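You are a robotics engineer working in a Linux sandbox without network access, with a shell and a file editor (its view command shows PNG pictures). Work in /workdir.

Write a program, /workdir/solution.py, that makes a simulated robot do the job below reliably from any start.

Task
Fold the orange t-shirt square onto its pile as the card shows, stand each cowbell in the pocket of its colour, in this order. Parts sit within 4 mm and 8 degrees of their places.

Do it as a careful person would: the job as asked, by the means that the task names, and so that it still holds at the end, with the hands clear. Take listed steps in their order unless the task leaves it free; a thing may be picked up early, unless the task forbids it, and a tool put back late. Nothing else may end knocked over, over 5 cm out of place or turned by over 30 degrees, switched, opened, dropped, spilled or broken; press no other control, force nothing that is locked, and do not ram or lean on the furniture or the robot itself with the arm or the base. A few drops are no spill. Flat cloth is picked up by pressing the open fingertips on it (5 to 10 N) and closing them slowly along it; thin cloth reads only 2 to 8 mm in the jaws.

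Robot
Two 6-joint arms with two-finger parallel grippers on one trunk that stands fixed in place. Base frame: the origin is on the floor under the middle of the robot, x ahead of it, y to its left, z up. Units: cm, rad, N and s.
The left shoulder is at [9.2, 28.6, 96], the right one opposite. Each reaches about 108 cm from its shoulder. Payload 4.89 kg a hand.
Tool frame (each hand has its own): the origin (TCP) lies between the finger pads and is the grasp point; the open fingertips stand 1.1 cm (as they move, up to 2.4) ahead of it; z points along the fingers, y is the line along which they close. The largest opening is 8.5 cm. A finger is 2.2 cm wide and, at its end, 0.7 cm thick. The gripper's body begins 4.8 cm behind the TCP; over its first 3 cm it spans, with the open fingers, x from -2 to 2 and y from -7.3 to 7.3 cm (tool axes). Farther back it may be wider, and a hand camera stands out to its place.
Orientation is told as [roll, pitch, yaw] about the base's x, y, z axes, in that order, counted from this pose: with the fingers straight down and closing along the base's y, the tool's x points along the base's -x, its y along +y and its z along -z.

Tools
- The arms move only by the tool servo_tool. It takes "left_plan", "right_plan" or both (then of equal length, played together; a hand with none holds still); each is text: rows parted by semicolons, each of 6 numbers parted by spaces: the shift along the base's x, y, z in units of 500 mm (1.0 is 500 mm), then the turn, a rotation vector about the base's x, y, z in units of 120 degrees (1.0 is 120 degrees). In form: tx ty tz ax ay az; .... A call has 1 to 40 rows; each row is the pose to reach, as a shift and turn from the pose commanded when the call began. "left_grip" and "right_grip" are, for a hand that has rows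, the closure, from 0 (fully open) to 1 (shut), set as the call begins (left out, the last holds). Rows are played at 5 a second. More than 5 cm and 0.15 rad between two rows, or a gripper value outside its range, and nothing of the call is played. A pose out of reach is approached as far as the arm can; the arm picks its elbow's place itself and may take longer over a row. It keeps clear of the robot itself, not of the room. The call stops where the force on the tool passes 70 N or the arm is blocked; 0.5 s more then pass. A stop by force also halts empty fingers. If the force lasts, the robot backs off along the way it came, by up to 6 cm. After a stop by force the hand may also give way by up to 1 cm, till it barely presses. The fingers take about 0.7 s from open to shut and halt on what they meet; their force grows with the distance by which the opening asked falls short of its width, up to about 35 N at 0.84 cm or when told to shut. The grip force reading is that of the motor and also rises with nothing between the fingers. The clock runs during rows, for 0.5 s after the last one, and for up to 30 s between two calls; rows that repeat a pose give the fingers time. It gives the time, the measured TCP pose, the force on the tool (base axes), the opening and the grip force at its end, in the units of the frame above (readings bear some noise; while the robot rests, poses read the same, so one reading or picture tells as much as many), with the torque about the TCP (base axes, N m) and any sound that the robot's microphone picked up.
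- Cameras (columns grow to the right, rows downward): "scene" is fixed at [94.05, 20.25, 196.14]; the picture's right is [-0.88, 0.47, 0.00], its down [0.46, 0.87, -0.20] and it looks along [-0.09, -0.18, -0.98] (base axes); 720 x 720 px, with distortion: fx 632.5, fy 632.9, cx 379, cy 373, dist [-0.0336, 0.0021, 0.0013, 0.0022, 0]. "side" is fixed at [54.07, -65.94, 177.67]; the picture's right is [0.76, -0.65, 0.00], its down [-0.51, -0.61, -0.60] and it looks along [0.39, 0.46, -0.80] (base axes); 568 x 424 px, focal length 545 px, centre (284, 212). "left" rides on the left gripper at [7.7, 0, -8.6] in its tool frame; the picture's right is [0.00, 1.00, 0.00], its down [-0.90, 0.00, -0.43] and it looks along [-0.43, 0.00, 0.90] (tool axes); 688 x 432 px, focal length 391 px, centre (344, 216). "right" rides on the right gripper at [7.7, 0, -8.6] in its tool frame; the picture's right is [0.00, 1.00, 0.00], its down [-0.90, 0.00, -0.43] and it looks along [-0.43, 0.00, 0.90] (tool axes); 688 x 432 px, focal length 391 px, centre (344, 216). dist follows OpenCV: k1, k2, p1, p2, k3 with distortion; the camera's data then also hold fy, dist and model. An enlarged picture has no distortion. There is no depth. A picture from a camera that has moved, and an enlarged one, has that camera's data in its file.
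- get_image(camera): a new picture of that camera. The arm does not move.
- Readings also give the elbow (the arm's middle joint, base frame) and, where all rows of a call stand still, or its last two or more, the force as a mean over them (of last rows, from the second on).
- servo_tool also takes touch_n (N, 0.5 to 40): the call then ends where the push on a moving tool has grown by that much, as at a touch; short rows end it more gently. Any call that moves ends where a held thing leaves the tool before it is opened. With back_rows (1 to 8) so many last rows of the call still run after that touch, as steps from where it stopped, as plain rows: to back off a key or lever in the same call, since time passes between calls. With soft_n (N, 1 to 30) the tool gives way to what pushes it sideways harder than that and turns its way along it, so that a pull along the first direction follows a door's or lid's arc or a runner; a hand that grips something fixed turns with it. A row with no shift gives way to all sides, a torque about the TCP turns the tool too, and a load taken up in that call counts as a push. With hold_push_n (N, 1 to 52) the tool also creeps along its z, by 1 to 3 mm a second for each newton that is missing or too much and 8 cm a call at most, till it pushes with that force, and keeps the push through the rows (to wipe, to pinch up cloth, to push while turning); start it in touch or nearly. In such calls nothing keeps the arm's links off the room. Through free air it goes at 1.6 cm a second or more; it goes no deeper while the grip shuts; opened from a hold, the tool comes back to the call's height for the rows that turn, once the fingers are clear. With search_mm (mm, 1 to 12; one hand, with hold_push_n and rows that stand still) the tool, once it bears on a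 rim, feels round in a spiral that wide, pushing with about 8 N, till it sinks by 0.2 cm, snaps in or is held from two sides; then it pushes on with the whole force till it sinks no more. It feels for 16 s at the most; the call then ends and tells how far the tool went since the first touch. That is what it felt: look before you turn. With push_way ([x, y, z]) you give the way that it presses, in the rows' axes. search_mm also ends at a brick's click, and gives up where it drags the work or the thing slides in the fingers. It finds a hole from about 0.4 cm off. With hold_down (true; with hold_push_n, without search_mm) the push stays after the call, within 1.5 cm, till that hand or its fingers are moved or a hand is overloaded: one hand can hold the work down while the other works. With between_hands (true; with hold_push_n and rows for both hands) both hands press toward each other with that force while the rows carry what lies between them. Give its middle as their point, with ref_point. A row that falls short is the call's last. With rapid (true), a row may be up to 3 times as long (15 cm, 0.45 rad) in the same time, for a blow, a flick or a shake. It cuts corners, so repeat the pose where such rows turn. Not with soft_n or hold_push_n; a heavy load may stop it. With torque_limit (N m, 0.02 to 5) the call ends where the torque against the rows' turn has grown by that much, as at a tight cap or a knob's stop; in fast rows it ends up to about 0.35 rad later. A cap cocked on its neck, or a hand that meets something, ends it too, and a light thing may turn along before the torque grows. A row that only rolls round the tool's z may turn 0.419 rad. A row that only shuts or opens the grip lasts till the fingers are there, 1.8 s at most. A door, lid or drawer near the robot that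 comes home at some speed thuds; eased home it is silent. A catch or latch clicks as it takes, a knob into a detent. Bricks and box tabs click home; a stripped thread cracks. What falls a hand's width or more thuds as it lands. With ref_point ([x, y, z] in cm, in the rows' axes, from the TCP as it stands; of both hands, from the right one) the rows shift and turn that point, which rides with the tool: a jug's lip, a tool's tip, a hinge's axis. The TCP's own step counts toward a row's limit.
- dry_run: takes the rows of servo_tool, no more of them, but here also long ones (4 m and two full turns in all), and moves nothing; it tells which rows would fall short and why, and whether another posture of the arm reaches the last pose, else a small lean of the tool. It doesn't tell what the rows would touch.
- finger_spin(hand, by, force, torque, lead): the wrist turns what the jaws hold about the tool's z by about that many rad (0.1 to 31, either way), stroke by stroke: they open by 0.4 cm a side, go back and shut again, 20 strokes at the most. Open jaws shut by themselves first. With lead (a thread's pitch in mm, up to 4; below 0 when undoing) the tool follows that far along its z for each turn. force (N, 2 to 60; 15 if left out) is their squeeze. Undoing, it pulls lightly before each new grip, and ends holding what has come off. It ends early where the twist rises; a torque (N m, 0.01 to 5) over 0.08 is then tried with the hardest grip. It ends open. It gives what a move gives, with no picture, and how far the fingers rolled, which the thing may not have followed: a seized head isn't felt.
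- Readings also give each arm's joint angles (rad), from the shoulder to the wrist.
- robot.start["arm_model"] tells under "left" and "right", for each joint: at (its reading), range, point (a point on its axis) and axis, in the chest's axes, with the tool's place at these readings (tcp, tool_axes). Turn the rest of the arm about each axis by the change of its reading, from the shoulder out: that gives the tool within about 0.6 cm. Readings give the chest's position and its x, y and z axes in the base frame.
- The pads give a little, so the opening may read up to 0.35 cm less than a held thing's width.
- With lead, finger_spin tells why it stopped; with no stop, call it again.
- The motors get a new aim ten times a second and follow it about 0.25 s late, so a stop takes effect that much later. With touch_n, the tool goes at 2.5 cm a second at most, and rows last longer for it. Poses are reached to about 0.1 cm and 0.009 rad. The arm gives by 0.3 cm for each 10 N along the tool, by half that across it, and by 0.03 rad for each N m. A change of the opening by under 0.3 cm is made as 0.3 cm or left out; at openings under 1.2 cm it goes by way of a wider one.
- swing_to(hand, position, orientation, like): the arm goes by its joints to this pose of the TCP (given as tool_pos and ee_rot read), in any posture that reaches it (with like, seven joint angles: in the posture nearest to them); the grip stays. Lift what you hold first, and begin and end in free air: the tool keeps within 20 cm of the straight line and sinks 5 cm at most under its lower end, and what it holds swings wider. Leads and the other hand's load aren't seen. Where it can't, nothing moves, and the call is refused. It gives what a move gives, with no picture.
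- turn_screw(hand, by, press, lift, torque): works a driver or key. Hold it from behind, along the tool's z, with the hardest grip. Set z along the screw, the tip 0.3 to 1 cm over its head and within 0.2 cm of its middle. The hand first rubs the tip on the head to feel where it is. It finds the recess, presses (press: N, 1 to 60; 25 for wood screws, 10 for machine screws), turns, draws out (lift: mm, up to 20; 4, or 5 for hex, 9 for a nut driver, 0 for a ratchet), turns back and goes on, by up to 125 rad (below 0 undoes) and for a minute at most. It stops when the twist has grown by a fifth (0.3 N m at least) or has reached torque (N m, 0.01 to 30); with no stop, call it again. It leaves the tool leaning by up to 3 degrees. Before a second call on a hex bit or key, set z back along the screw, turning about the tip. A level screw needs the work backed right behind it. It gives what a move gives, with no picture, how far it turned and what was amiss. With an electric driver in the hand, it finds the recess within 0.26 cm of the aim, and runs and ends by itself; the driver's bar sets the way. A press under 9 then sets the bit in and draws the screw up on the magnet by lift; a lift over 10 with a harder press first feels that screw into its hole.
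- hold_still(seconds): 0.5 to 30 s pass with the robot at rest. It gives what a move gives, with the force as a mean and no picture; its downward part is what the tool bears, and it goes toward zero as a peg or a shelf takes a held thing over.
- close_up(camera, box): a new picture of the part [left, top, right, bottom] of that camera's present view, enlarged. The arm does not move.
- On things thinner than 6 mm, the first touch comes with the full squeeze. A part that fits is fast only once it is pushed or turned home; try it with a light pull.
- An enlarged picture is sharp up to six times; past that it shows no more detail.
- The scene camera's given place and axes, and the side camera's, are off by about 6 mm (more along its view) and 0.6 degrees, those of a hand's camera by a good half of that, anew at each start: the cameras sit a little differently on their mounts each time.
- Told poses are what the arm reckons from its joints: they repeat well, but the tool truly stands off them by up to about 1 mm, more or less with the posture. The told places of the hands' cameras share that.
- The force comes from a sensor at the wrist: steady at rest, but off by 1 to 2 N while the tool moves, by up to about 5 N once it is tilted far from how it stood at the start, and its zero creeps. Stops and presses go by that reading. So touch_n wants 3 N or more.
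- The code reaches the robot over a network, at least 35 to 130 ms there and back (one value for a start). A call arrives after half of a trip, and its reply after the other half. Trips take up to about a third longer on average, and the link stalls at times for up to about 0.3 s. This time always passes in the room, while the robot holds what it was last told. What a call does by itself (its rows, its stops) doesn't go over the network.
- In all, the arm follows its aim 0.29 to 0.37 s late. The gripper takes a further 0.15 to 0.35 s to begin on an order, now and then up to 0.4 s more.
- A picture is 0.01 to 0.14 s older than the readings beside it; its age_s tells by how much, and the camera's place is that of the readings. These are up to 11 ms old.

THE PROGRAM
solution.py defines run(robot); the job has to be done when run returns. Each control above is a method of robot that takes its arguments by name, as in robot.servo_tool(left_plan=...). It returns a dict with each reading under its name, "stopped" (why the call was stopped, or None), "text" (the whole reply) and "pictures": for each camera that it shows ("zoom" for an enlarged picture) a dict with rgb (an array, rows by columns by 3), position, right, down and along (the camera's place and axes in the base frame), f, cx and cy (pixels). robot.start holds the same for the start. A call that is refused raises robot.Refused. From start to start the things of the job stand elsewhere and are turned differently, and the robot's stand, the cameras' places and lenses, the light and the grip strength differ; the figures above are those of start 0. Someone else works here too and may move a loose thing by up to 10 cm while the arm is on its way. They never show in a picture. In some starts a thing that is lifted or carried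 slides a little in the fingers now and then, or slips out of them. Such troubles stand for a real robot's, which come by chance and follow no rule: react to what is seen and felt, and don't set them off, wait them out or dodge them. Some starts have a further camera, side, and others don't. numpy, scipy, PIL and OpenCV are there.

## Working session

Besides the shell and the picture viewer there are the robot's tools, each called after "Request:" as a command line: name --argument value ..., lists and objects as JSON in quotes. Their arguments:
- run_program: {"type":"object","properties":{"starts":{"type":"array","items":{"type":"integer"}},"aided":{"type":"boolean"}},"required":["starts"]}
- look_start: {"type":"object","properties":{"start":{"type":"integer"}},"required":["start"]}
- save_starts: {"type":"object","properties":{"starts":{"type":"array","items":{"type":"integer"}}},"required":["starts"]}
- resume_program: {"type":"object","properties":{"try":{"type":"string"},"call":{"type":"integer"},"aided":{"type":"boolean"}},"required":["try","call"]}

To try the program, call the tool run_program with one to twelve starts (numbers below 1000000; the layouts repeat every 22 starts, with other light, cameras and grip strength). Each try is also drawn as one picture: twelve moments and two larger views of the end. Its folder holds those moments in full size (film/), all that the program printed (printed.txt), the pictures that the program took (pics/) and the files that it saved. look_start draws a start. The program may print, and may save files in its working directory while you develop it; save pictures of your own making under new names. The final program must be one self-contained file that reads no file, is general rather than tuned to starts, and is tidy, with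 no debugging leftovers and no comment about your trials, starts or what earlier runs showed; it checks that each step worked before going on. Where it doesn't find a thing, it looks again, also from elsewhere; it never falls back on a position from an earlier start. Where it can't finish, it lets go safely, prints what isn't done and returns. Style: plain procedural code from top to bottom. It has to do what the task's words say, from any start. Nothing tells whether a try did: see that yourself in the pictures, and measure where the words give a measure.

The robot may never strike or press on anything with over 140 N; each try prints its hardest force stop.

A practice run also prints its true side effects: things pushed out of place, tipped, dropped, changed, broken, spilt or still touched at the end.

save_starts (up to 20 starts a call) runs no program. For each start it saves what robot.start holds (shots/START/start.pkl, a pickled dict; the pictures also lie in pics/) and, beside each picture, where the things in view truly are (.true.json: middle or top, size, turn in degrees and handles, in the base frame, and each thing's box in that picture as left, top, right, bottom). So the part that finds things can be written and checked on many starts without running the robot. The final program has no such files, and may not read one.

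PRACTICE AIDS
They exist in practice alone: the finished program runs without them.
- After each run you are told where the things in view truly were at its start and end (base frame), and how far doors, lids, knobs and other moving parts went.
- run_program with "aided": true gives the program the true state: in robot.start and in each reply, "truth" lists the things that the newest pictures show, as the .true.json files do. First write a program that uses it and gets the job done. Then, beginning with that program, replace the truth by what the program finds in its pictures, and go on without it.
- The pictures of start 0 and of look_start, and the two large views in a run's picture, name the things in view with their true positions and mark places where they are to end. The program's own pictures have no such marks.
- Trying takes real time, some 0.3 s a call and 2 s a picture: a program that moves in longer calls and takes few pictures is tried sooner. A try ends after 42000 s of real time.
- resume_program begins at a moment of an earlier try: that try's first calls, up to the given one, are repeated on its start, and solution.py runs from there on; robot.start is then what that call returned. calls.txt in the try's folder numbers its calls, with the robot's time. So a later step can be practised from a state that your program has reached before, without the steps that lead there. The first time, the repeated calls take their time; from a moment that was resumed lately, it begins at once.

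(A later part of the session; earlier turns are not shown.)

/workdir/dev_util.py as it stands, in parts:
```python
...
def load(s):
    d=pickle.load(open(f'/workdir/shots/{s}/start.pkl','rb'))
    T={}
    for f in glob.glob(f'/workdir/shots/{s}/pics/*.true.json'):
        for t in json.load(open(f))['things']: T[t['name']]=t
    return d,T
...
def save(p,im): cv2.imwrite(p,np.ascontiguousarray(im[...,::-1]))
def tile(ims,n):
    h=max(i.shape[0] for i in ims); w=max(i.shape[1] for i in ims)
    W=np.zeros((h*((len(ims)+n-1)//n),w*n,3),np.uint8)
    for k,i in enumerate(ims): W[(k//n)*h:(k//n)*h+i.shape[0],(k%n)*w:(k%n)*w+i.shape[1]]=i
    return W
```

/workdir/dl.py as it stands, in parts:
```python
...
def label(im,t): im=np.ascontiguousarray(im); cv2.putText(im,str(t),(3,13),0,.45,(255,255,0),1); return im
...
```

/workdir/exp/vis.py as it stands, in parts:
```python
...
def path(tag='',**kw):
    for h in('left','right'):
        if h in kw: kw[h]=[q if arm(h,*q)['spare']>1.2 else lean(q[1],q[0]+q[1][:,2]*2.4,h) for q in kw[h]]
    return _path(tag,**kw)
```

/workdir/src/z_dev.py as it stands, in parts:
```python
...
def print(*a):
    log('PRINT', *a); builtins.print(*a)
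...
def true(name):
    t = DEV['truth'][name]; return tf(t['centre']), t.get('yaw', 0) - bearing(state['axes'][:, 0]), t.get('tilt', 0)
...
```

View /workdir/tmp/b.jpg

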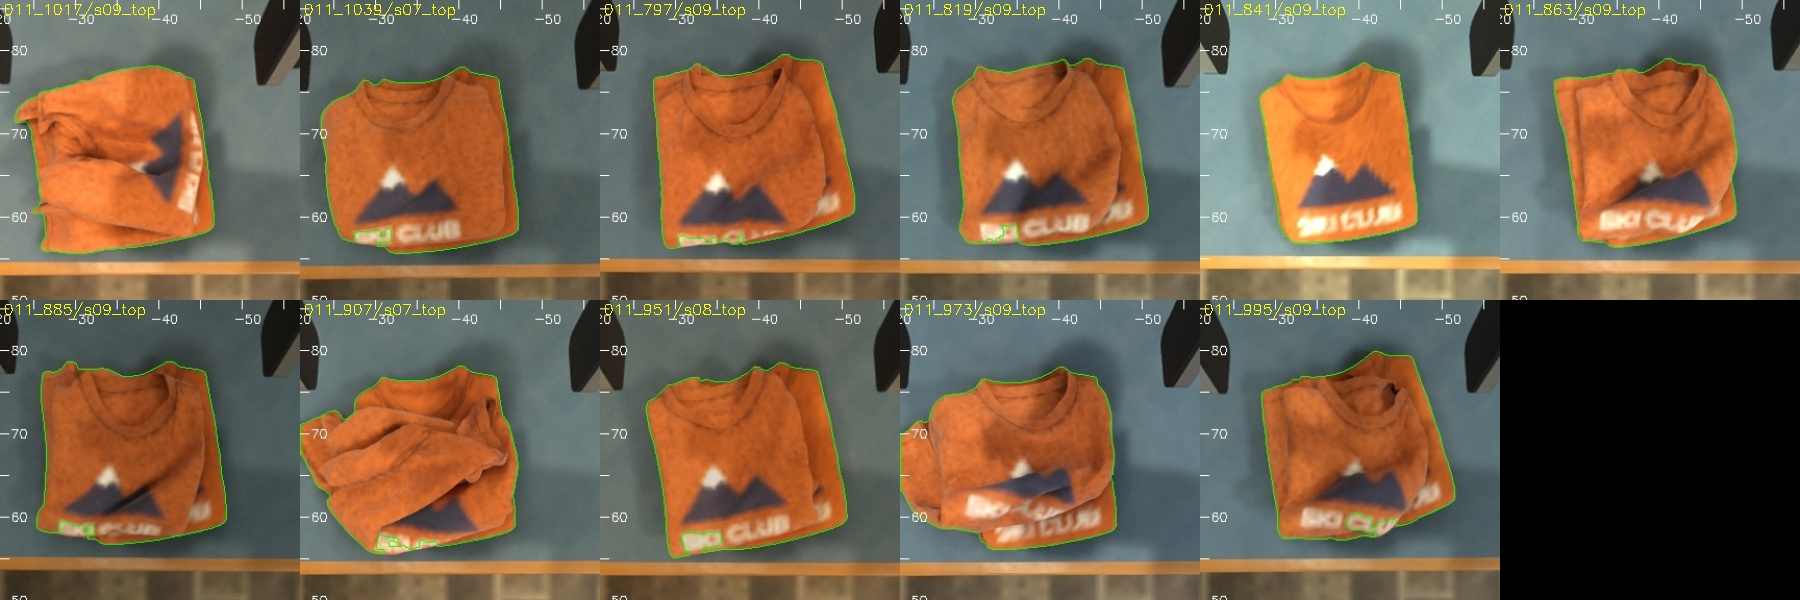

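View /workdir/tmp/a.jpg

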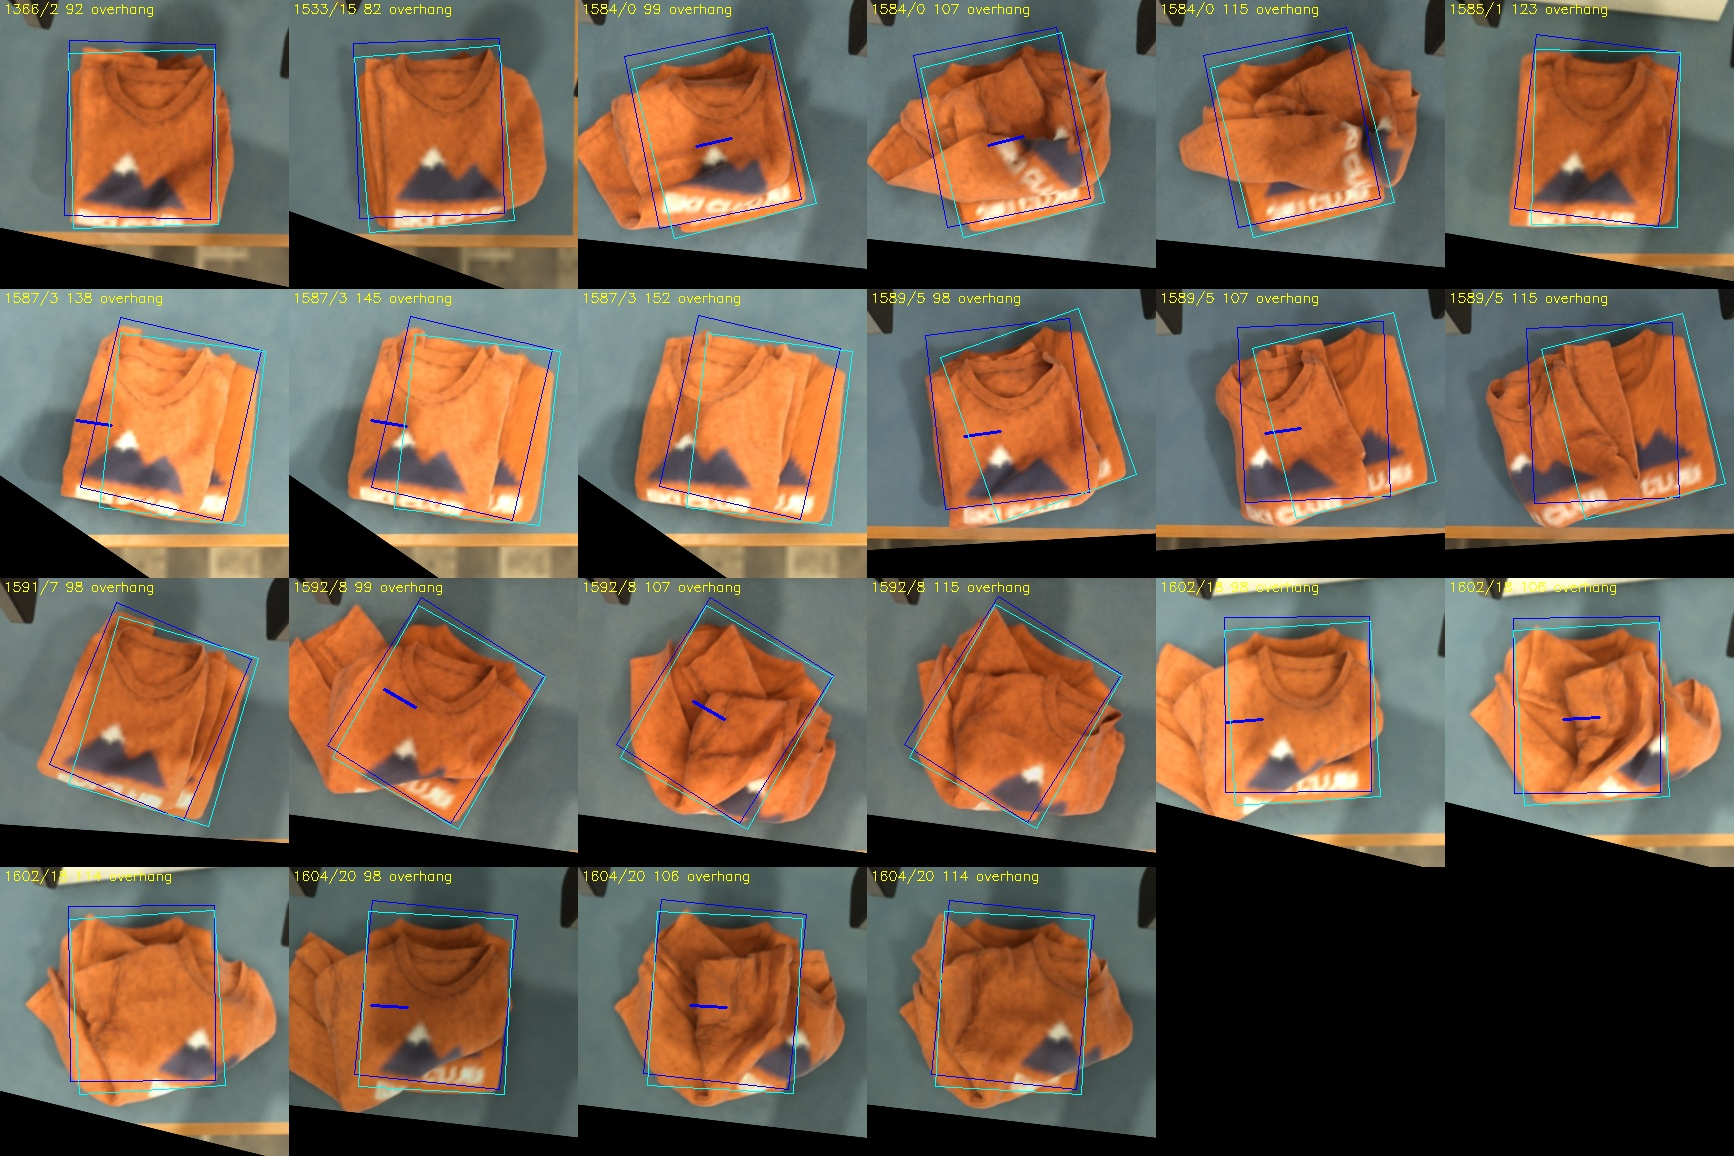

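```bash
cd /workdir && for d in runs/007_start*; do echo $d $(ls $d | grep jpg | tr '\n' ' '); done; for d in runs/008_start*; do echo $d $(head -1 $d/log.txt) $(ls $d | grep jpg | tr '\n' ' '); done; tail -42 exp/e5.py | cut -c1-240
```

```text
runs/007_start269 s01_pile.jpg s02_lay1.jpg
runs/007_start291 s01_pile.jpg s02_lay1.jpg s03_fold1.jpg s04_fold2.jpg s05_fold3.jpg s06_end.jpg s07_top.jpg
runs/007_start313 s01_pile.jpg s02_lay1.jpg
runs/007_start335 s01_pile.jpg s02_lay1.jpg s03_fold1.jpg s04_fold2.jpg s05_fold3.jpg s06_end.jpg s07_top.jpg
runs/007_start357 s01_pile.jpg s02_lay1.jpg s03_fold1.jpg s04_fold2.jpg s05_fold3.jpg s06_end.jpg
runs/007_start379 s01_pile.jpg s02_lay1.jpg s03_fold1.jpg s04_fold2.jpg s05_fold3.jpg s06_end.jpg s07_top.jpg
runs/007_start401 s01_pile.jpg s02_lay1.jpg s03_fold1.jpg s04_fold2.jpg s05_fold3.jpg s06_end.jpg
runs/007_start423 s01_pile.jpg s02_lay1.jpg s03_fold1.jpg s04_fold2.jpg s05_fold3.jpg s06_end.jpg s07_top.jpg
runs/007_start445 s01_pile.jpg s02_lay1.jpg s03_fold1.jpg s04_fold2.jpg s05_fold3.jpg s06_end.jpg s07_top.jpg
runs/007_start467 s01_pile.jpg s02_lay1.jpg s03_fold1.jpg s04_fold2.jpg s05_fold3.jpg s06_end.jpg s07_top.jpg
runs/007_start489 s01_pile.jpg s02_lay1.jpg s03_fold1.jpg s04_fold2.jpg s05_fold3.jpg s06_end.jpg s07_top.jpg
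runs/007_start511 s01_pile.jpg s02_lay1.jpg s03_fold1.jpg s04_fold2.jpg s05_fold3.jpg s06_end.jpg s07_top.jpg
runs/008_start533 start t=0.0 real=0 stop=None [] l [47.01, 48.08, 108.93] F[0.0, 0.0, 0.0] w8.53 g0.1 r [55.68, -6.83, 105.5] F[0.0, 0.0, 0.0] w8.53 g0.0 s01_pile.jpg s02_lay1.jpg s03_fold1.jpg s04_fold2.jpg s05_fold3.jpg s06_top.jpg s07_patted.jpg
runs/008_start555 start t=0.0 real=0 stop=None [] l [51.85, 46.6, 103.44] F[0.0, 0.0, 0.0] w8.51 g0.1 r [55.78, -5.42, 103.7] F[0.0, 0.0, 0.0] w8.51 g0.1 s01_pile.jpg s02_lay1.jpg s03_fold1.jpg s04_fold2.jpg s05_fold3.jpg s06_turned.jpg s07_mid.jpg s08_held.jpg s09_top.jpg s10_patted.jpg
runs/008_start577 start t=0.0 real=0 stop=None [] l [54.9, 52.18, 110.21] F[0.0, 0.0, 0.0] w8.51 g0.1 r [55.88, -4.34, 103.76] F[0.0, 0.0, 0.0] w8.51 g0.0 s01_pile.jpg s02_lay1.jpg s03_fold1.jpg s04_fold2.jpg s05_fold3.jpg s06_turned.jpg s07_mid.jpg s08_held.jpg s09_top.jpg s10_patted.jpg
runs/008_start599 start t=0.0 real=0 stop=None [] l [45.6, 45.9, 100.66] F[0.0, 0.0, 0.0] w8.52 g0.0 r [47.36, -2.59, 110.95] F[0.0, 0.0, 0.0] w8.52 g0.1 s01_pile.jpg s02_lay1.jpg s03_fold1.jpg s04_fold2.jpg s05_fold3.jpg s06_turned.jpg s07_mid.jpg s08_held.jpg s09_top.jpg s10_patted.jpg
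runs/008_start621 start t=0.0 real=0 stop=None [] l [50.4, 43.55, 106.27] F[0.0, 0.0, 0.0] w8.52 g0.1 r [55.88, -4.32, 101.77] F[0.0, 0.0, 0.0] w8.52 g0.1 s01_pile.jpg s02_lay1.jpg s03_fold1.jpg s04_fold2.jpg s05_fold3.jpg s06_turned.jpg s07_mid.jpg s08_held.jpg s09_top.jpg s10_patted.jpg
runs/008_start643 start t=0.0 real=0 stop=None [] l [52.03, 38.42, 102.93] F[0.0, 0.0, 0.0] w8.53 g0.1 r [55.84, -4.79, 109.5] F[0.0, 0.0, 0.0] w8.53 g0.1 s01_pile.jpg s02_lay1.jpg s03_fold1.jpg s04_fold2.jpg s05_fold3.jpg s06_turned.jpg s07_mid.jpg s08_held.jpg s09_top.jpg s10_patted.jpg
runs/008_start665 start t=0.0 real=0 stop=None [] l [52.75, 41.01, 101.9] F[0.0, 0.0, 0.0] w8.53 g0.1 r [56.01, -3.14, 107.86] F[0.0, 0.0, 0.0] w8.53 g0.0 s01_pile.jpg s02_lay1.jpg
runs/008_start687 start t=0.0 real=0 stop=None [] l [51.78, 43.07, 102.72] F[0.0, 0.0, 0.0] w8.52 g0.0 r [55.68, -6.36, 104.67] F[0.0, 0.0, 0.0] w8.52 g0.1 s01_pile.jpg s02_lay1.jpg s03_fold1.jpg s04_fold2.jpg s05_fold3.jpg s06_top.jpg s07_patted.jpg
runs/008_start709 start t=0.0 real=0 stop=None [] l [42.42, 44.29, 110.05] F[0.0, 0.0, 0.0] w8.53 g0.0 r [62.58, -8.86, 102.12] F[0.0, 0.0, 0.0] w8.53 g0.1 s01_pile.jpg s02_lay1.jpg s03_fold1.jpg s04_fold2.jpg s05_fold3.jpg s06_turned.jpg s07_mid.jpg s08_held.jpg s09_top.jpg s10_patted.jpg
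runs/008_start731 start t=0.0 real=0 stop=None [] l [55.56, 43.06, 104.52] F[0.0, 0.0, 0.0] w8.52 g0.1 r [55.93, -3.95, 104.33] F[0.0, 0.0, 0.0] w8.52 g0.1 s01_pile.jpg s02_lay1.jpg s03_fold1.jpg s04_fold2.jpg s05_fold3.jpg s06_turned.jpg s07_mid.jpg s08_held.jpg s09_top.jpg s10_patted.jpg
runs/008_start753 start t=0.0 real=0 stop=None [] l [57.05, 52.31, 108.56] F[0.0, 0.0, 0.0] w8.52 g0.1 r [56.06, -0.87, 107.2] F[0.0, 0.0, 0.0] w8.52 g0.1 s01_pile.jpg s02_lay1.jpg s03_fold1.jpg s04_fold2.jpg s05_fold3.jpg s06_turned.jpg s07_mid.jpg s08_held.jpg s09_top.jpg s10_patted.jpg
runs/008_start775 start t=0.0 real=0 stop=None [] l [42.03, 44.94, 111.2] F[0.0, 0.0, 0.0] w8.51 g0.0 r [55.81, -5.04, 108.29] F[0.0, 0.0, 0.0] w8.51 g0.1 s01_pile.jpg s02_lay1.jpg s03_fold1.jpg s04_fold2.jpg s05_fold3.jpg s06_turned.jpg s07_mid.jpg s08_held.jpg s09_top.jpg s10_patted.jpg
    if mode=='one':
        move(left=(np.array([50,45,103.]),ori(0)),right=(np.array([62,-20,95.]),ori(0)))
        p=np.array([mid(yh),yh+1-w/2]); R=ori(0); pinch(w,right=(p,R))
        if path('fold3',step=3,hold=1,right=[arc(p,R,f,45) for f in Fs])['stopped']: return
        pic('right'); zoom('scene',[66,-5,76],25); release(3.0,['right'])
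    else:
        pl=np.array([mid(yh)+5.5,hem(mid(yh)+5.5)+1-w/2]); pr=np.array([mid(yh)-5.5,hem(mid(yh)-5.5)+1-w/2]); Rl=ori(-170); Rr=ori(0,35,0)
        move(left=(np.array([75,25,100.]),ori(-90)),right=(np.array([55,-10,95.]),ori(0,35,0)))
        pinch(w,z=dict(left=74.45,right=74.45),left=(pl,Rl),right=(pr,Rr))
        if path('fold3',step=3,hold=1,left=[arc(pl,Rl,f,0) for f in Fs],right=[arc(pr,Rr,f,25) for f in Fs])['stopped']: return
        pic('right'); pic('left'); release(3.0)
        path('off',left=offhand('left')+[(np.array([70,10,100.]),ori(-90))],right=offhand('right')+[(np.array([50,-35,100.]),ori(0))])
    try: P=look('fold3',(66,-11),75,20)
    except Exception:
        if not MOCK: raise
    if MOCK: P=P[P[:,1]<0]; P=np.vstack([P,np.stack([np.arange(56,75,.1),np.zeros(190)],1)])
    yF,yc=P[:,1].max(),P[:,1].min(); near=edge(P,0,-1,yc+5,yF-2); far=edge(P,0,1,yc+5,yF-2); mid=(near+far)/2
    Fe=edge(P,1,1,near(yF)+2,far(yF)-2); xm=mid(yF); yF=Fe(xm); print('packet',yF-yc,far(yF)-near(yF),far(yc+3)-near(yc+3))
    w=[4,5.5,4,7][k%4]; Tl=[45,65][(k//4)%2]; drag=[3,1,-5][k//4]
    move(left=(np.array([xm,yF+42,96.]),ori(-90,50,-90)),right=(np.array([62,-20,95.]),ori(0))); pic('left')
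    p=np.array([xm,yF+1.0-w/2]); R=ori(0); pinch(w,z=dict(right=74.5),right=(p,R)); pic('left')
    r=path('lift4',step=3,hold=2,right=[at(p+[0,-1],77,R),at(p+[0,-8],90,R),at(p+[0,-14],99,R),at(p+[0,-14],105,R)]); pic('left'); zoom('side',[xm,yF-14,93],20); sh()
    if r['stopped']: return
    u=np.array([np.cos(np.radians(ang)),np.sin(np.radians(ang))]); hang=21.7-(w-1)*.7; end=-11+(w-1)*.7
    Rp=lambda t:ori(ang-90,t,ang)
    path('carry',hold=3,right=[at(pc+u*(end+hang+drag),78+hang+4,Rp(35))],left=[(np.array([xm-5,0,100.]),ori(-90,40,-90))]); pic('left'); zoom('side',[*pc,90],20)
    path('lay4',step=2,hold=1,right=[at(pc+u*(end+hang+drag),78.5+hang,Rp(35)),at(pc+u*(end+(hang+drag)*.5),79+hang*.5,Rp(Tl)),at(pc+u*(end+1),80.3,Rp(Tl)),at(pc+u*end,79.3,Rp(Tl))])
    pic('left'); pic('right'); zoom('scene',[*pc,79],18)
    play({'right':[(S['right'][0]+UP*.08*(i+1),S['right'][1]) for i in range(3)]},'open',right_grip=G(3))
    path('off',right=[back('right',4,0),back('right',7,6),(np.array([50,-60,100.]),ori(-30))],left=[S['left'],S['left'],(np.array([xm,-12,88.]),ori(-90,50,-90))]); pic('left')
    snap('end',pc,18,79); zoom('side',[*pc,79],18)
    path('view',right=[(np.array([70,-40,105.]),ori(0))],left=[(np.array([70,25,100.]),ori(0))],right_grip=0,left_grip=0); sil(pic('right'),(68,-39),78.5,18,'top'); sh()
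    # bell
    b=things()['silver cowbell']; c=np.array(b['centre']); R=ori((b['yaw']+90)%180-90)
    move(left=(np.array([c[0],c[1],92]),R)); pic('left'); move(left=(np.array([c[0],c[1],84]),R),left_grip=G(5)); pic('left')
    zg=[78,78.6,79.2][k%3]; move(left=(np.array([c[0],c[1],zg]),R),hold=1); pic('left'); grip('left',1,1); pic('left'); print(things().get('silver cowbell'))
    move(left=(np.array([c[0],c[1],90]),R)); pic('left')
    B=things()['prize board']; a=np.radians(B['yaw']); q=np.array(B['centre'][:2])+5.6*np.array([np.sin(a),-np.cos(a)]); R=ori(B['yaw'])
    move(left=(np.array([*q,90]),R)); pic('left'); move(left=(np.array([*q,zg+3]),R),hold=1); pic('left')
    move(left=(np.array([*q,zg]),R),n=12,touch_n=4,tag='insert'); pic('left'); grip('left',G(3.6),1); move(left=(np.array([*q,92]),R)); pic('left'); print(things().get('silver cowbell'),things().get('prize board'))
def load_pic(n):
    p='/workdir/runs/006_start5/pics/'+n; c=json.load(open(p.replace('.png','.json'))); c['rgb']=cv2.imread(p)[...,::-1].copy(); return c
```

```bash
cd /workdir && python3 - <<'E'
import glob,cv2,numpy as np
from dev_util import tile,save
from dl import label
c=[]
for d in sorted(glob.glob('runs/007_start*')):
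    if glob.glob(d+'/s07*'):
        for n in ('s05','s07'):
            im=cv2.imread(glob.glob(d+'/'+n+'*')[0])[...,::-1]; c.append(label(cv2.resize(im,(260,260)),d[-3:]+n))
for k in (533,687):
    for n in('s05','s06'):
        im=cv2.imread(glob.glob('runs/008_start%d/%s*'%(k,n))[0])[...,::-1]; c.append(label(cv2.resize(im,(260,260)),str(k)+n))
save('tmp/a.jpg',tile(c,6))
E
ls runs/007_start445/pics | tail -40 | grep png | tr '\n' ' '
```

```text
102_left.png 103_zoom.png 105_left.png 106_zoom.png 109_left.png 110_right.png 111_zoom.png 114_left.png 115_zoom.png 116_zoom.png 119_right.png 121_left.png 123_left.png 125_left.png 127_left.png 129_left.png 132_left.png 134_left.png 136_left.png 139_left.png 
```

View /workdir/tmp/a.jpg

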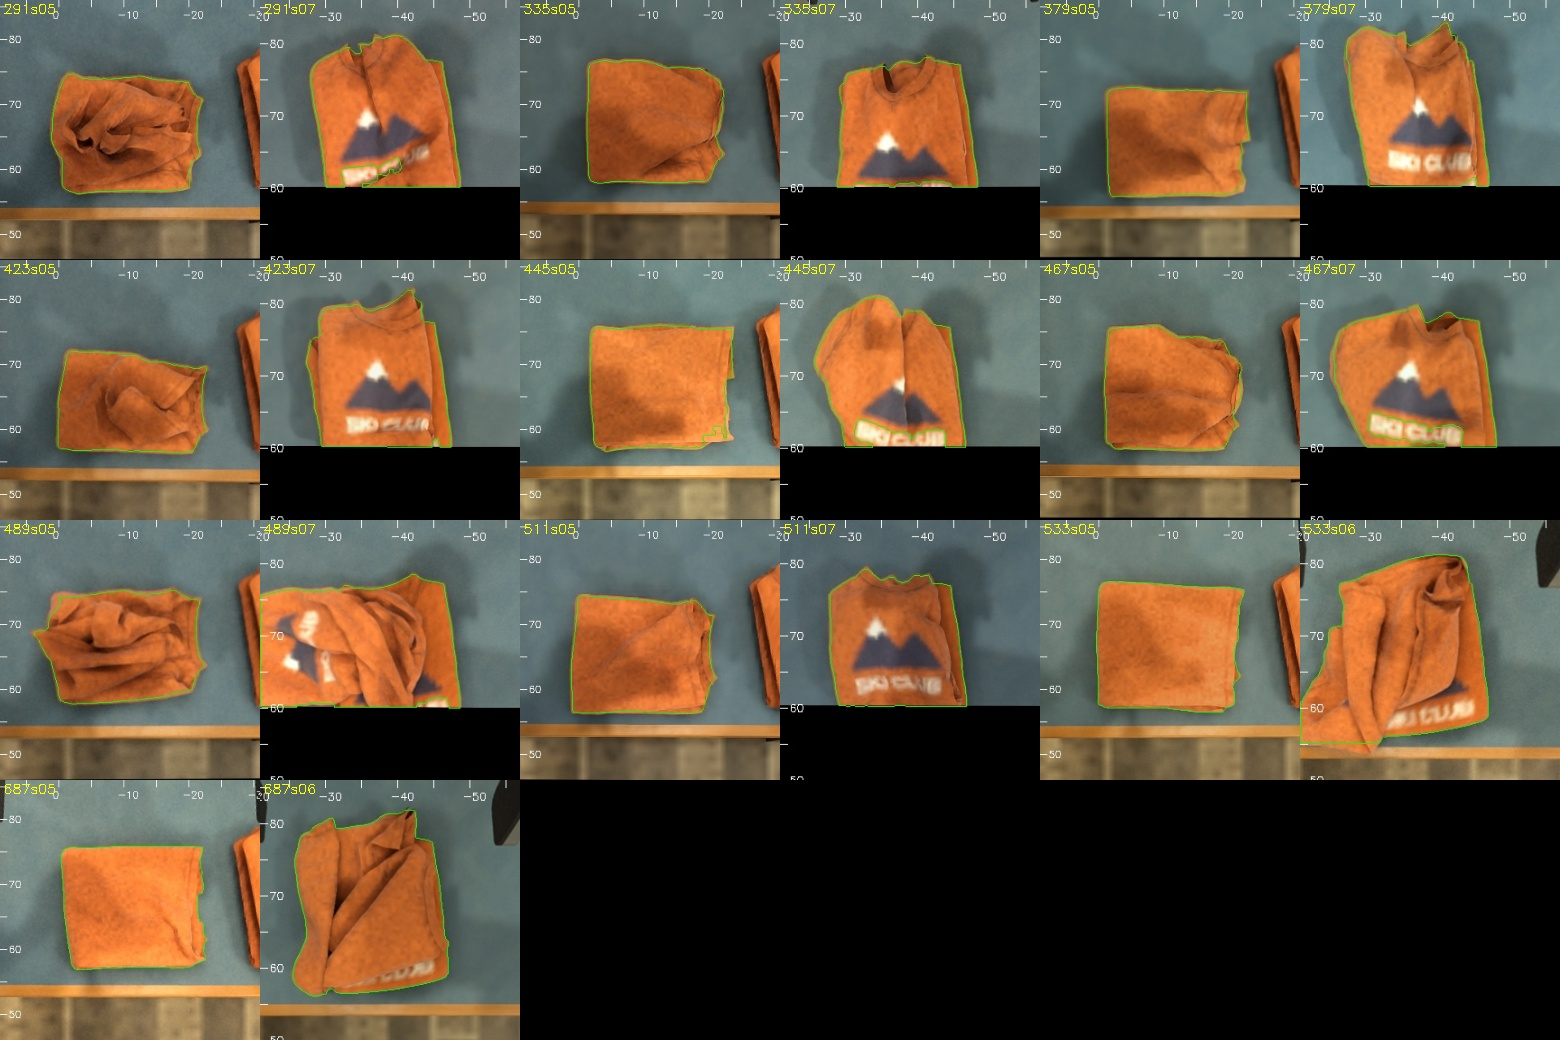

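```bash
cd /workdir && python3 - <<'E'
import glob,cv2,numpy as np,os
from dev_util import tile,save
from dl import label
c=[]
for k in (445,379,511,423):
    fs=sorted(glob.glob('runs/007_start%d/pics/*.png'%k),key=lambda f:int(os.path.basename(f).split('_')[0]))
    z=[i for i,f in enumerate(fs) if 'zoom' in f]
    i=z[-5]
    for f in fs[i-1:i+3]:
        im=cv2.imread(f)[...,::-1]
        if 'left' in f: im=im[::-1,::-1]
        c.append(label(cv2.resize(im,(440,300)),str(k)+os.path.basename(f)))
save('tmp/a.jpg',tile(c,4))
E
```

```text
(no output)
```

View /workdir/tmp/a.jpg

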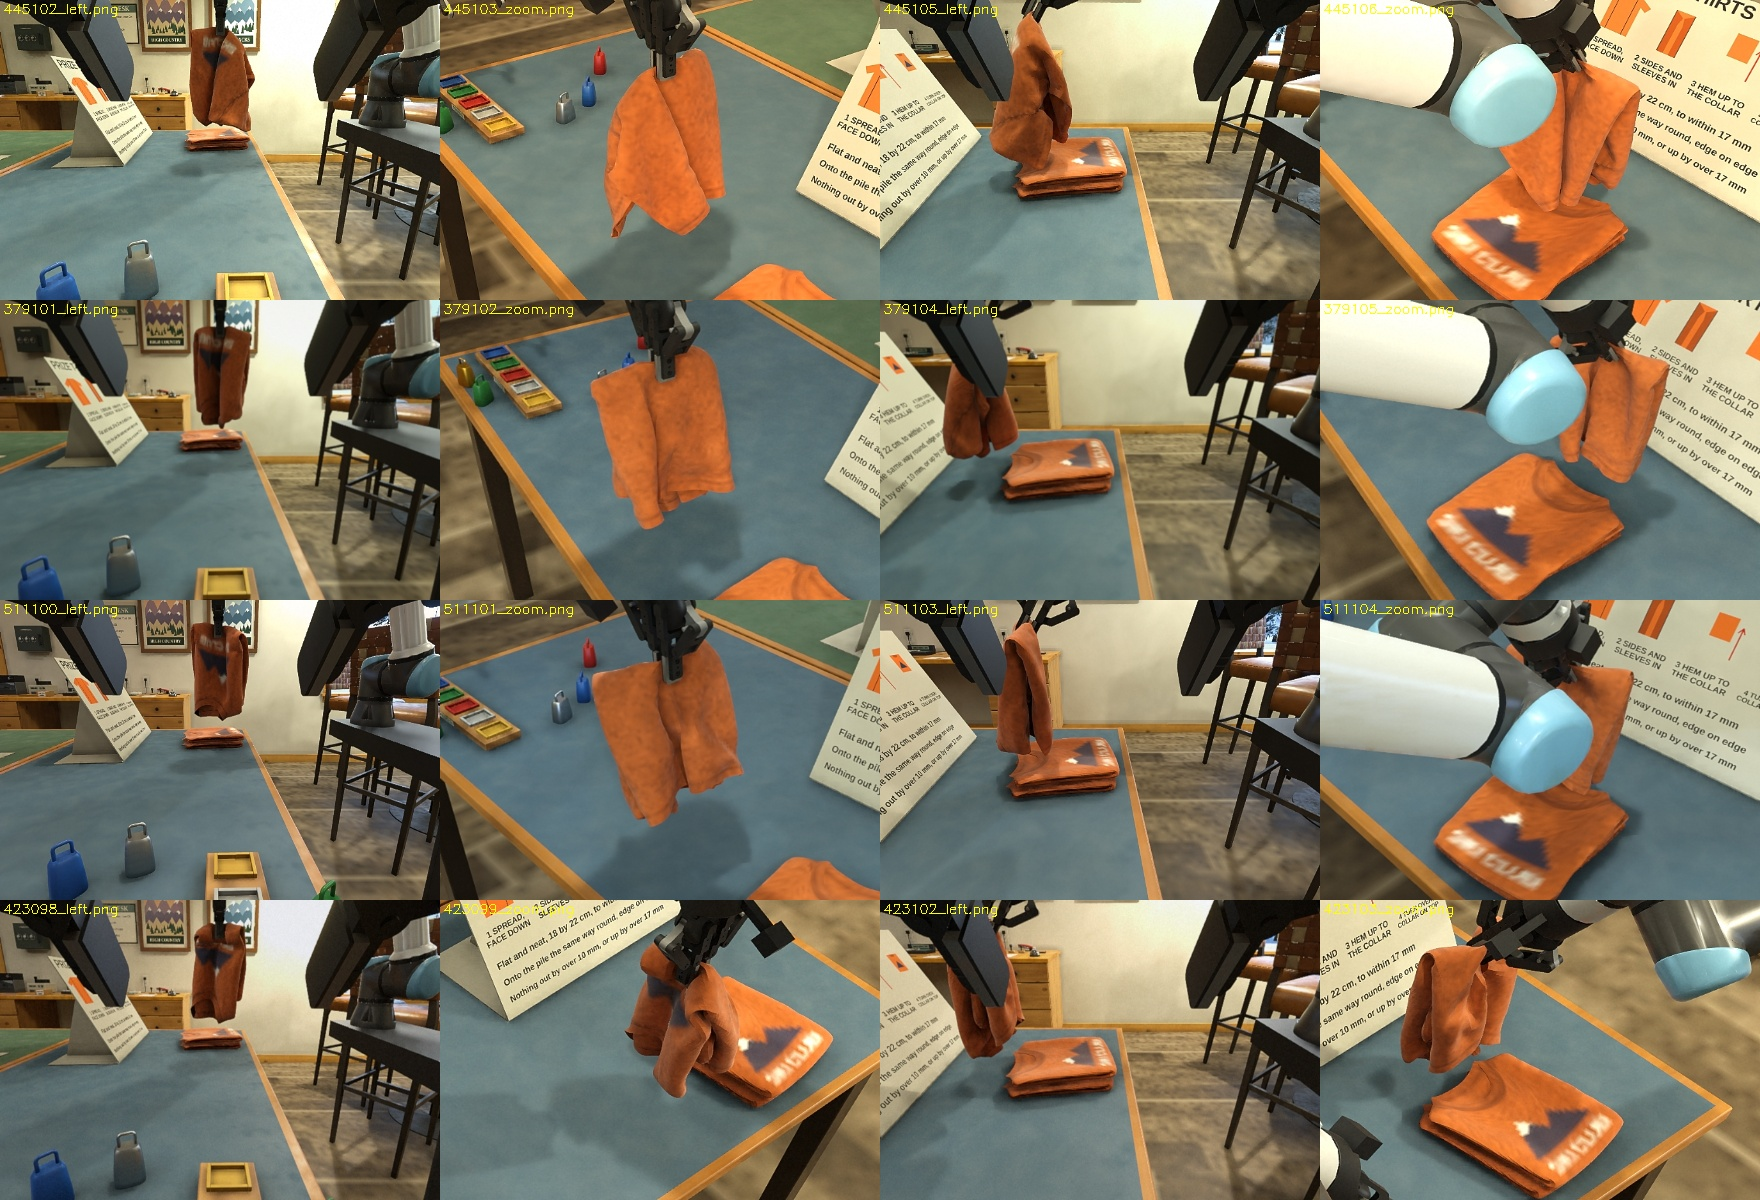

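```bash
cd /workdir && grep -E 'slide_pile|turn_folded' runs/016_start1587/log.txt | sed 's/<wrapped//g;s/<put_on_pile//;s/<fold_shirt//' | cut -c1-230; grep -n -B1 -A12 'hold_push' runs/016_start1587/calls.txt | head -30 | cut -c1-300; python3 - <<'E'
import json,glob
f=sorted(glob.glob('/workdir/shots/0/pics/*.true.json')+glob.glob('/workdir/shots/0/*.true.json'))
for x in f[:4]:
    t=json.load(open(x)); t=t['things'] if isinstance(t,dict) else t
    for a in t:
        if 'shirt' in a['name']: print(x[-25:],a)
E
```

```text
110 travel<slide_pile t=282.1 real=2738   | l [38.3, 12.7, 28.3] F[-0.5, 0.3, 0.1] w8.47 g0 | r [13.6, -96.0, 7.5] F[-0.7, 0.3, -0.4] w8.47 g0
111 slide_pile t=284.5 real=2746 STOP stopped in row 9 (right hand): the force on the to  | r [13.6, -96.0, 4.4] F[-0.1, -0.9, 1.2] w8.51 g0
112 slide_pile t=288.7 real=2769   | r [13.0, -71.0, 4.1] F[3.5, -3.2, 9.3] w8.57 g2
113 slide_pile t=290.2 real=2776   | r [13.0, -70.8, 11.5] F[0.6, 0.2, 0.0] w8.47 g0
116 travel<slide_pile t=295.1 real=2791   | l [38.3, 12.7, 28.3] F[-1.5, -0.4, -0.2] w8.47 g0 | r [12.9, -73.3, 7.0] F[-0.8, -0.2, 0.0] w8.47 g0
117 slide_pile t=297.5 real=2798 STOP stopped in row 9 (right hand): the force on the to  | r [12.9, -73.4, 3.9] F[-1.4, 0.7, -0.1] w8.51 g0
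118 slide_pile t=298.8 real=2807   | r [13.0, -70.9, 3.7] F[1.3, -2.6, 4.4] w8.51 g2
119 slide_pile t=300.2 real=2813   | r [12.9, -70.8, 11.4] F[-0.4, -0.3, -0.2] w8.47 g0
122 travel<turn_folded_shirt t=307.8 real=2835   | l [17.5, -40.3, 8.0] F[-0.6, 0.3, 0.5] w0.00 g25 | r [5.0, -50.7, 7.7] F[-1.1, -0.6, 0.8] w0.00 g22
123 turn_folded_shirt t=309.1 real=2855   | l [17.6, -40.2, 1.7] F[-0.7, -0.1, 1.0] w0.00 g25 | r [5.0, -50.7, 1.4] F[-0.6, -0.4, 0.5] w0.00 g22
124 turn_folded_shirt t=310.9 real=2915   | l [17.5, -40.4, 0.9] F[-0.3, 1.1, 6.9] w0.00 g25 | r [5.1, -50.6, 0.6] F[-1.5, -2.7, 8.2] w0.00 g22
125 turn_folded_shirt t=314.2 real=3039   | l [15.1, -38.5, 0.8] F[-0.4, 0.7, 10.1] w0.00 g25 | r [23.5, -52.6, 0.6] F[-1.6, -2.9, 12.4] w0.00 g22
126 turn_folded_shirt t=315.8 real=3077   | l [15.1, -38.5, 9.3] F[0.2, -0.7, 0.0] w0.00 g25 | r [23.5, -52.5, 9.0] F[-0.9, 0.3, 0.0] w0.00 g22
153 travel<slide_pile t=376.1 real=3914   | l [38.3, 12.7, 27.8] F[-1.1, -0.6, -0.8] w8.51 g0 | r [13.2, -72.1, 8.9] F[-1.0, -0.5, 0.1] w8.51 g0
154 slide_pile t=378.7 real=3981 STOP stopped in row 10 (right hand): the force on the t  | r [13.2, -72.2, 5.6] F[-0.4, 0.0, 3.3] w8.57 g0
155 slide_pile t=382.8 real=4124   | r [13.7, -95.8, 5.0] F[-3.4, 3.0, 8.3] w8.61 g0
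156 slide_pile t=384.4 real=4159   | r [13.6, -95.9, 12.4] F[1.0, -0.8, -1.0] w8.51 g0
159 travel<slide_pile t=388.9 real=4170   | l [38.3, 12.7, 27.8] F[-0.4, -0.5, -0.7] w8.51 g0 | r [13.2, -92.3, 8.9] F[-0.9, 0.3, -1.1] w8.51 g0
160 slide_pile t=391.4 real=4218 STOP stopped in row 10 (right hand): the force on the t  | r [13.2, -92.4, 5.5] F[-1.0, -0.2, 2.7] w8.51 g0
161 slide_pile t=392.9 real=4261   | r [13.6, -95.9, 5.1] F[-3.3, 2.7, 5.7] w8.61 g0
162 slide_pile t=394.5 real=4289   | r [13.6, -96.0, 12.7] F[0.1, -0.5, 0.0] w8.51 g0
165 travel<slide_pile t=399.0 real=4298   | l [38.3, 12.7, 27.8] F[-1.0, 0.4, -0.6] w8.51 g0 | r [13.2, -92.7, 9.2] F[0.1, -0.5, -1.0] w8.51 g0
166 slide_pile t=401.5 real=4333 STOP stopped in row 10 (right hand): the force on the t  | r [13.2, -92.7, 5.8] F[-1.0, 0.3, 2.6] w8.51 g0
167 slide_pile t=403.0 real=4378   | r [13.6, -96.1, 5.2] F[-2.1, 0.7, 3.6] w8.64 g1
168 slide_pile t=404.4 real=4409   | r [13.6, -96.1, 13.0] F[0.0, -0.5, -0.7] w8.51 g0
0/pics/000_left.true.json {'name': 'orange t-shirt', 'centre': [86.2, -13.4, 77.5], 'corners': [[77.2, -13.3, 74.2], [88.5, -24.8, 75.1], [97.4, -11.6, 74.1], [85.5, -1.9, 74.2]], 'top_z': 85.8, 'own_corners': [[81.6, -12.6, 74.3], [85.3, -14.4, 74.1], [88.3, -21.7, 74.1], [87.4, -3.0, 74.1]], 'lies_open': 0.21, 'neck': [91.7, -13.7, 74.7], 'box': [0, 286, 14, 314]}
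/pics/000_right.true.json {'name': 'orange t-shirt', 'centre': [86.2, -13.4, 77.5], 'corners': [[77.2, -13.3, 74.2], [88.5, -24.8, 75.1], [97.4, -11.6, 74.1], [85.5, -1.9, 74.2]], 'top_z': 85.8, 'own_corners': [[81.6, -12.6, 74.3], [85.3, -14.4, 74.1], [88.3, -21.7, 74.1], [87.4, -3.0, 74.1]], 'lies_open': 0.21, 'neck': [91.7, -13.7, 74.7], 'box': [240, 265, 394, 384]}
/pics/000_scene.true.json {'name': 'orange t-shirt', 'centre': [86.2, -13.4, 77.5], 'corners': [[77.2, -13.3, 74.2], [88.5, -24.8, 75.1], [97.4, -11.6, 74.1], [85.5, -1.9, 74.2]], 'top_z': 85.8, 'own_corners': [[81.6, -12.6, 74.3], [85.3, -14.4, 74.1], [88.3, -21.7, 74.1], [87.4, -3.0, 74.1]], 'lies_open': 0.21, 'neck': [91.7, -13.7, 74.7], 'box': [285, 282, 390, 383]}
0/pics/000_side.true.json {'name': 'orange t-shirt', 'centre': [86.2, -13.4, 77.5], 'corners': [[77.2, -13.3, 74.2], [88.5, -24.8, 75.1], [97.4, -11.6, 74.1], [85.5, -1.9, 74.2]], 'top_z': 85.8, 'own_corners': [[81.6, -12.6, 74.3], [85.3, -14.4, 74.1], [88.3, -21.7, 74.1], [87.4, -3.0, 74.1]], 'lies_open': 0.21, 'neck': [91.7, -13.7, 74.7], 'box': [192, 232, 290, 311]}
```

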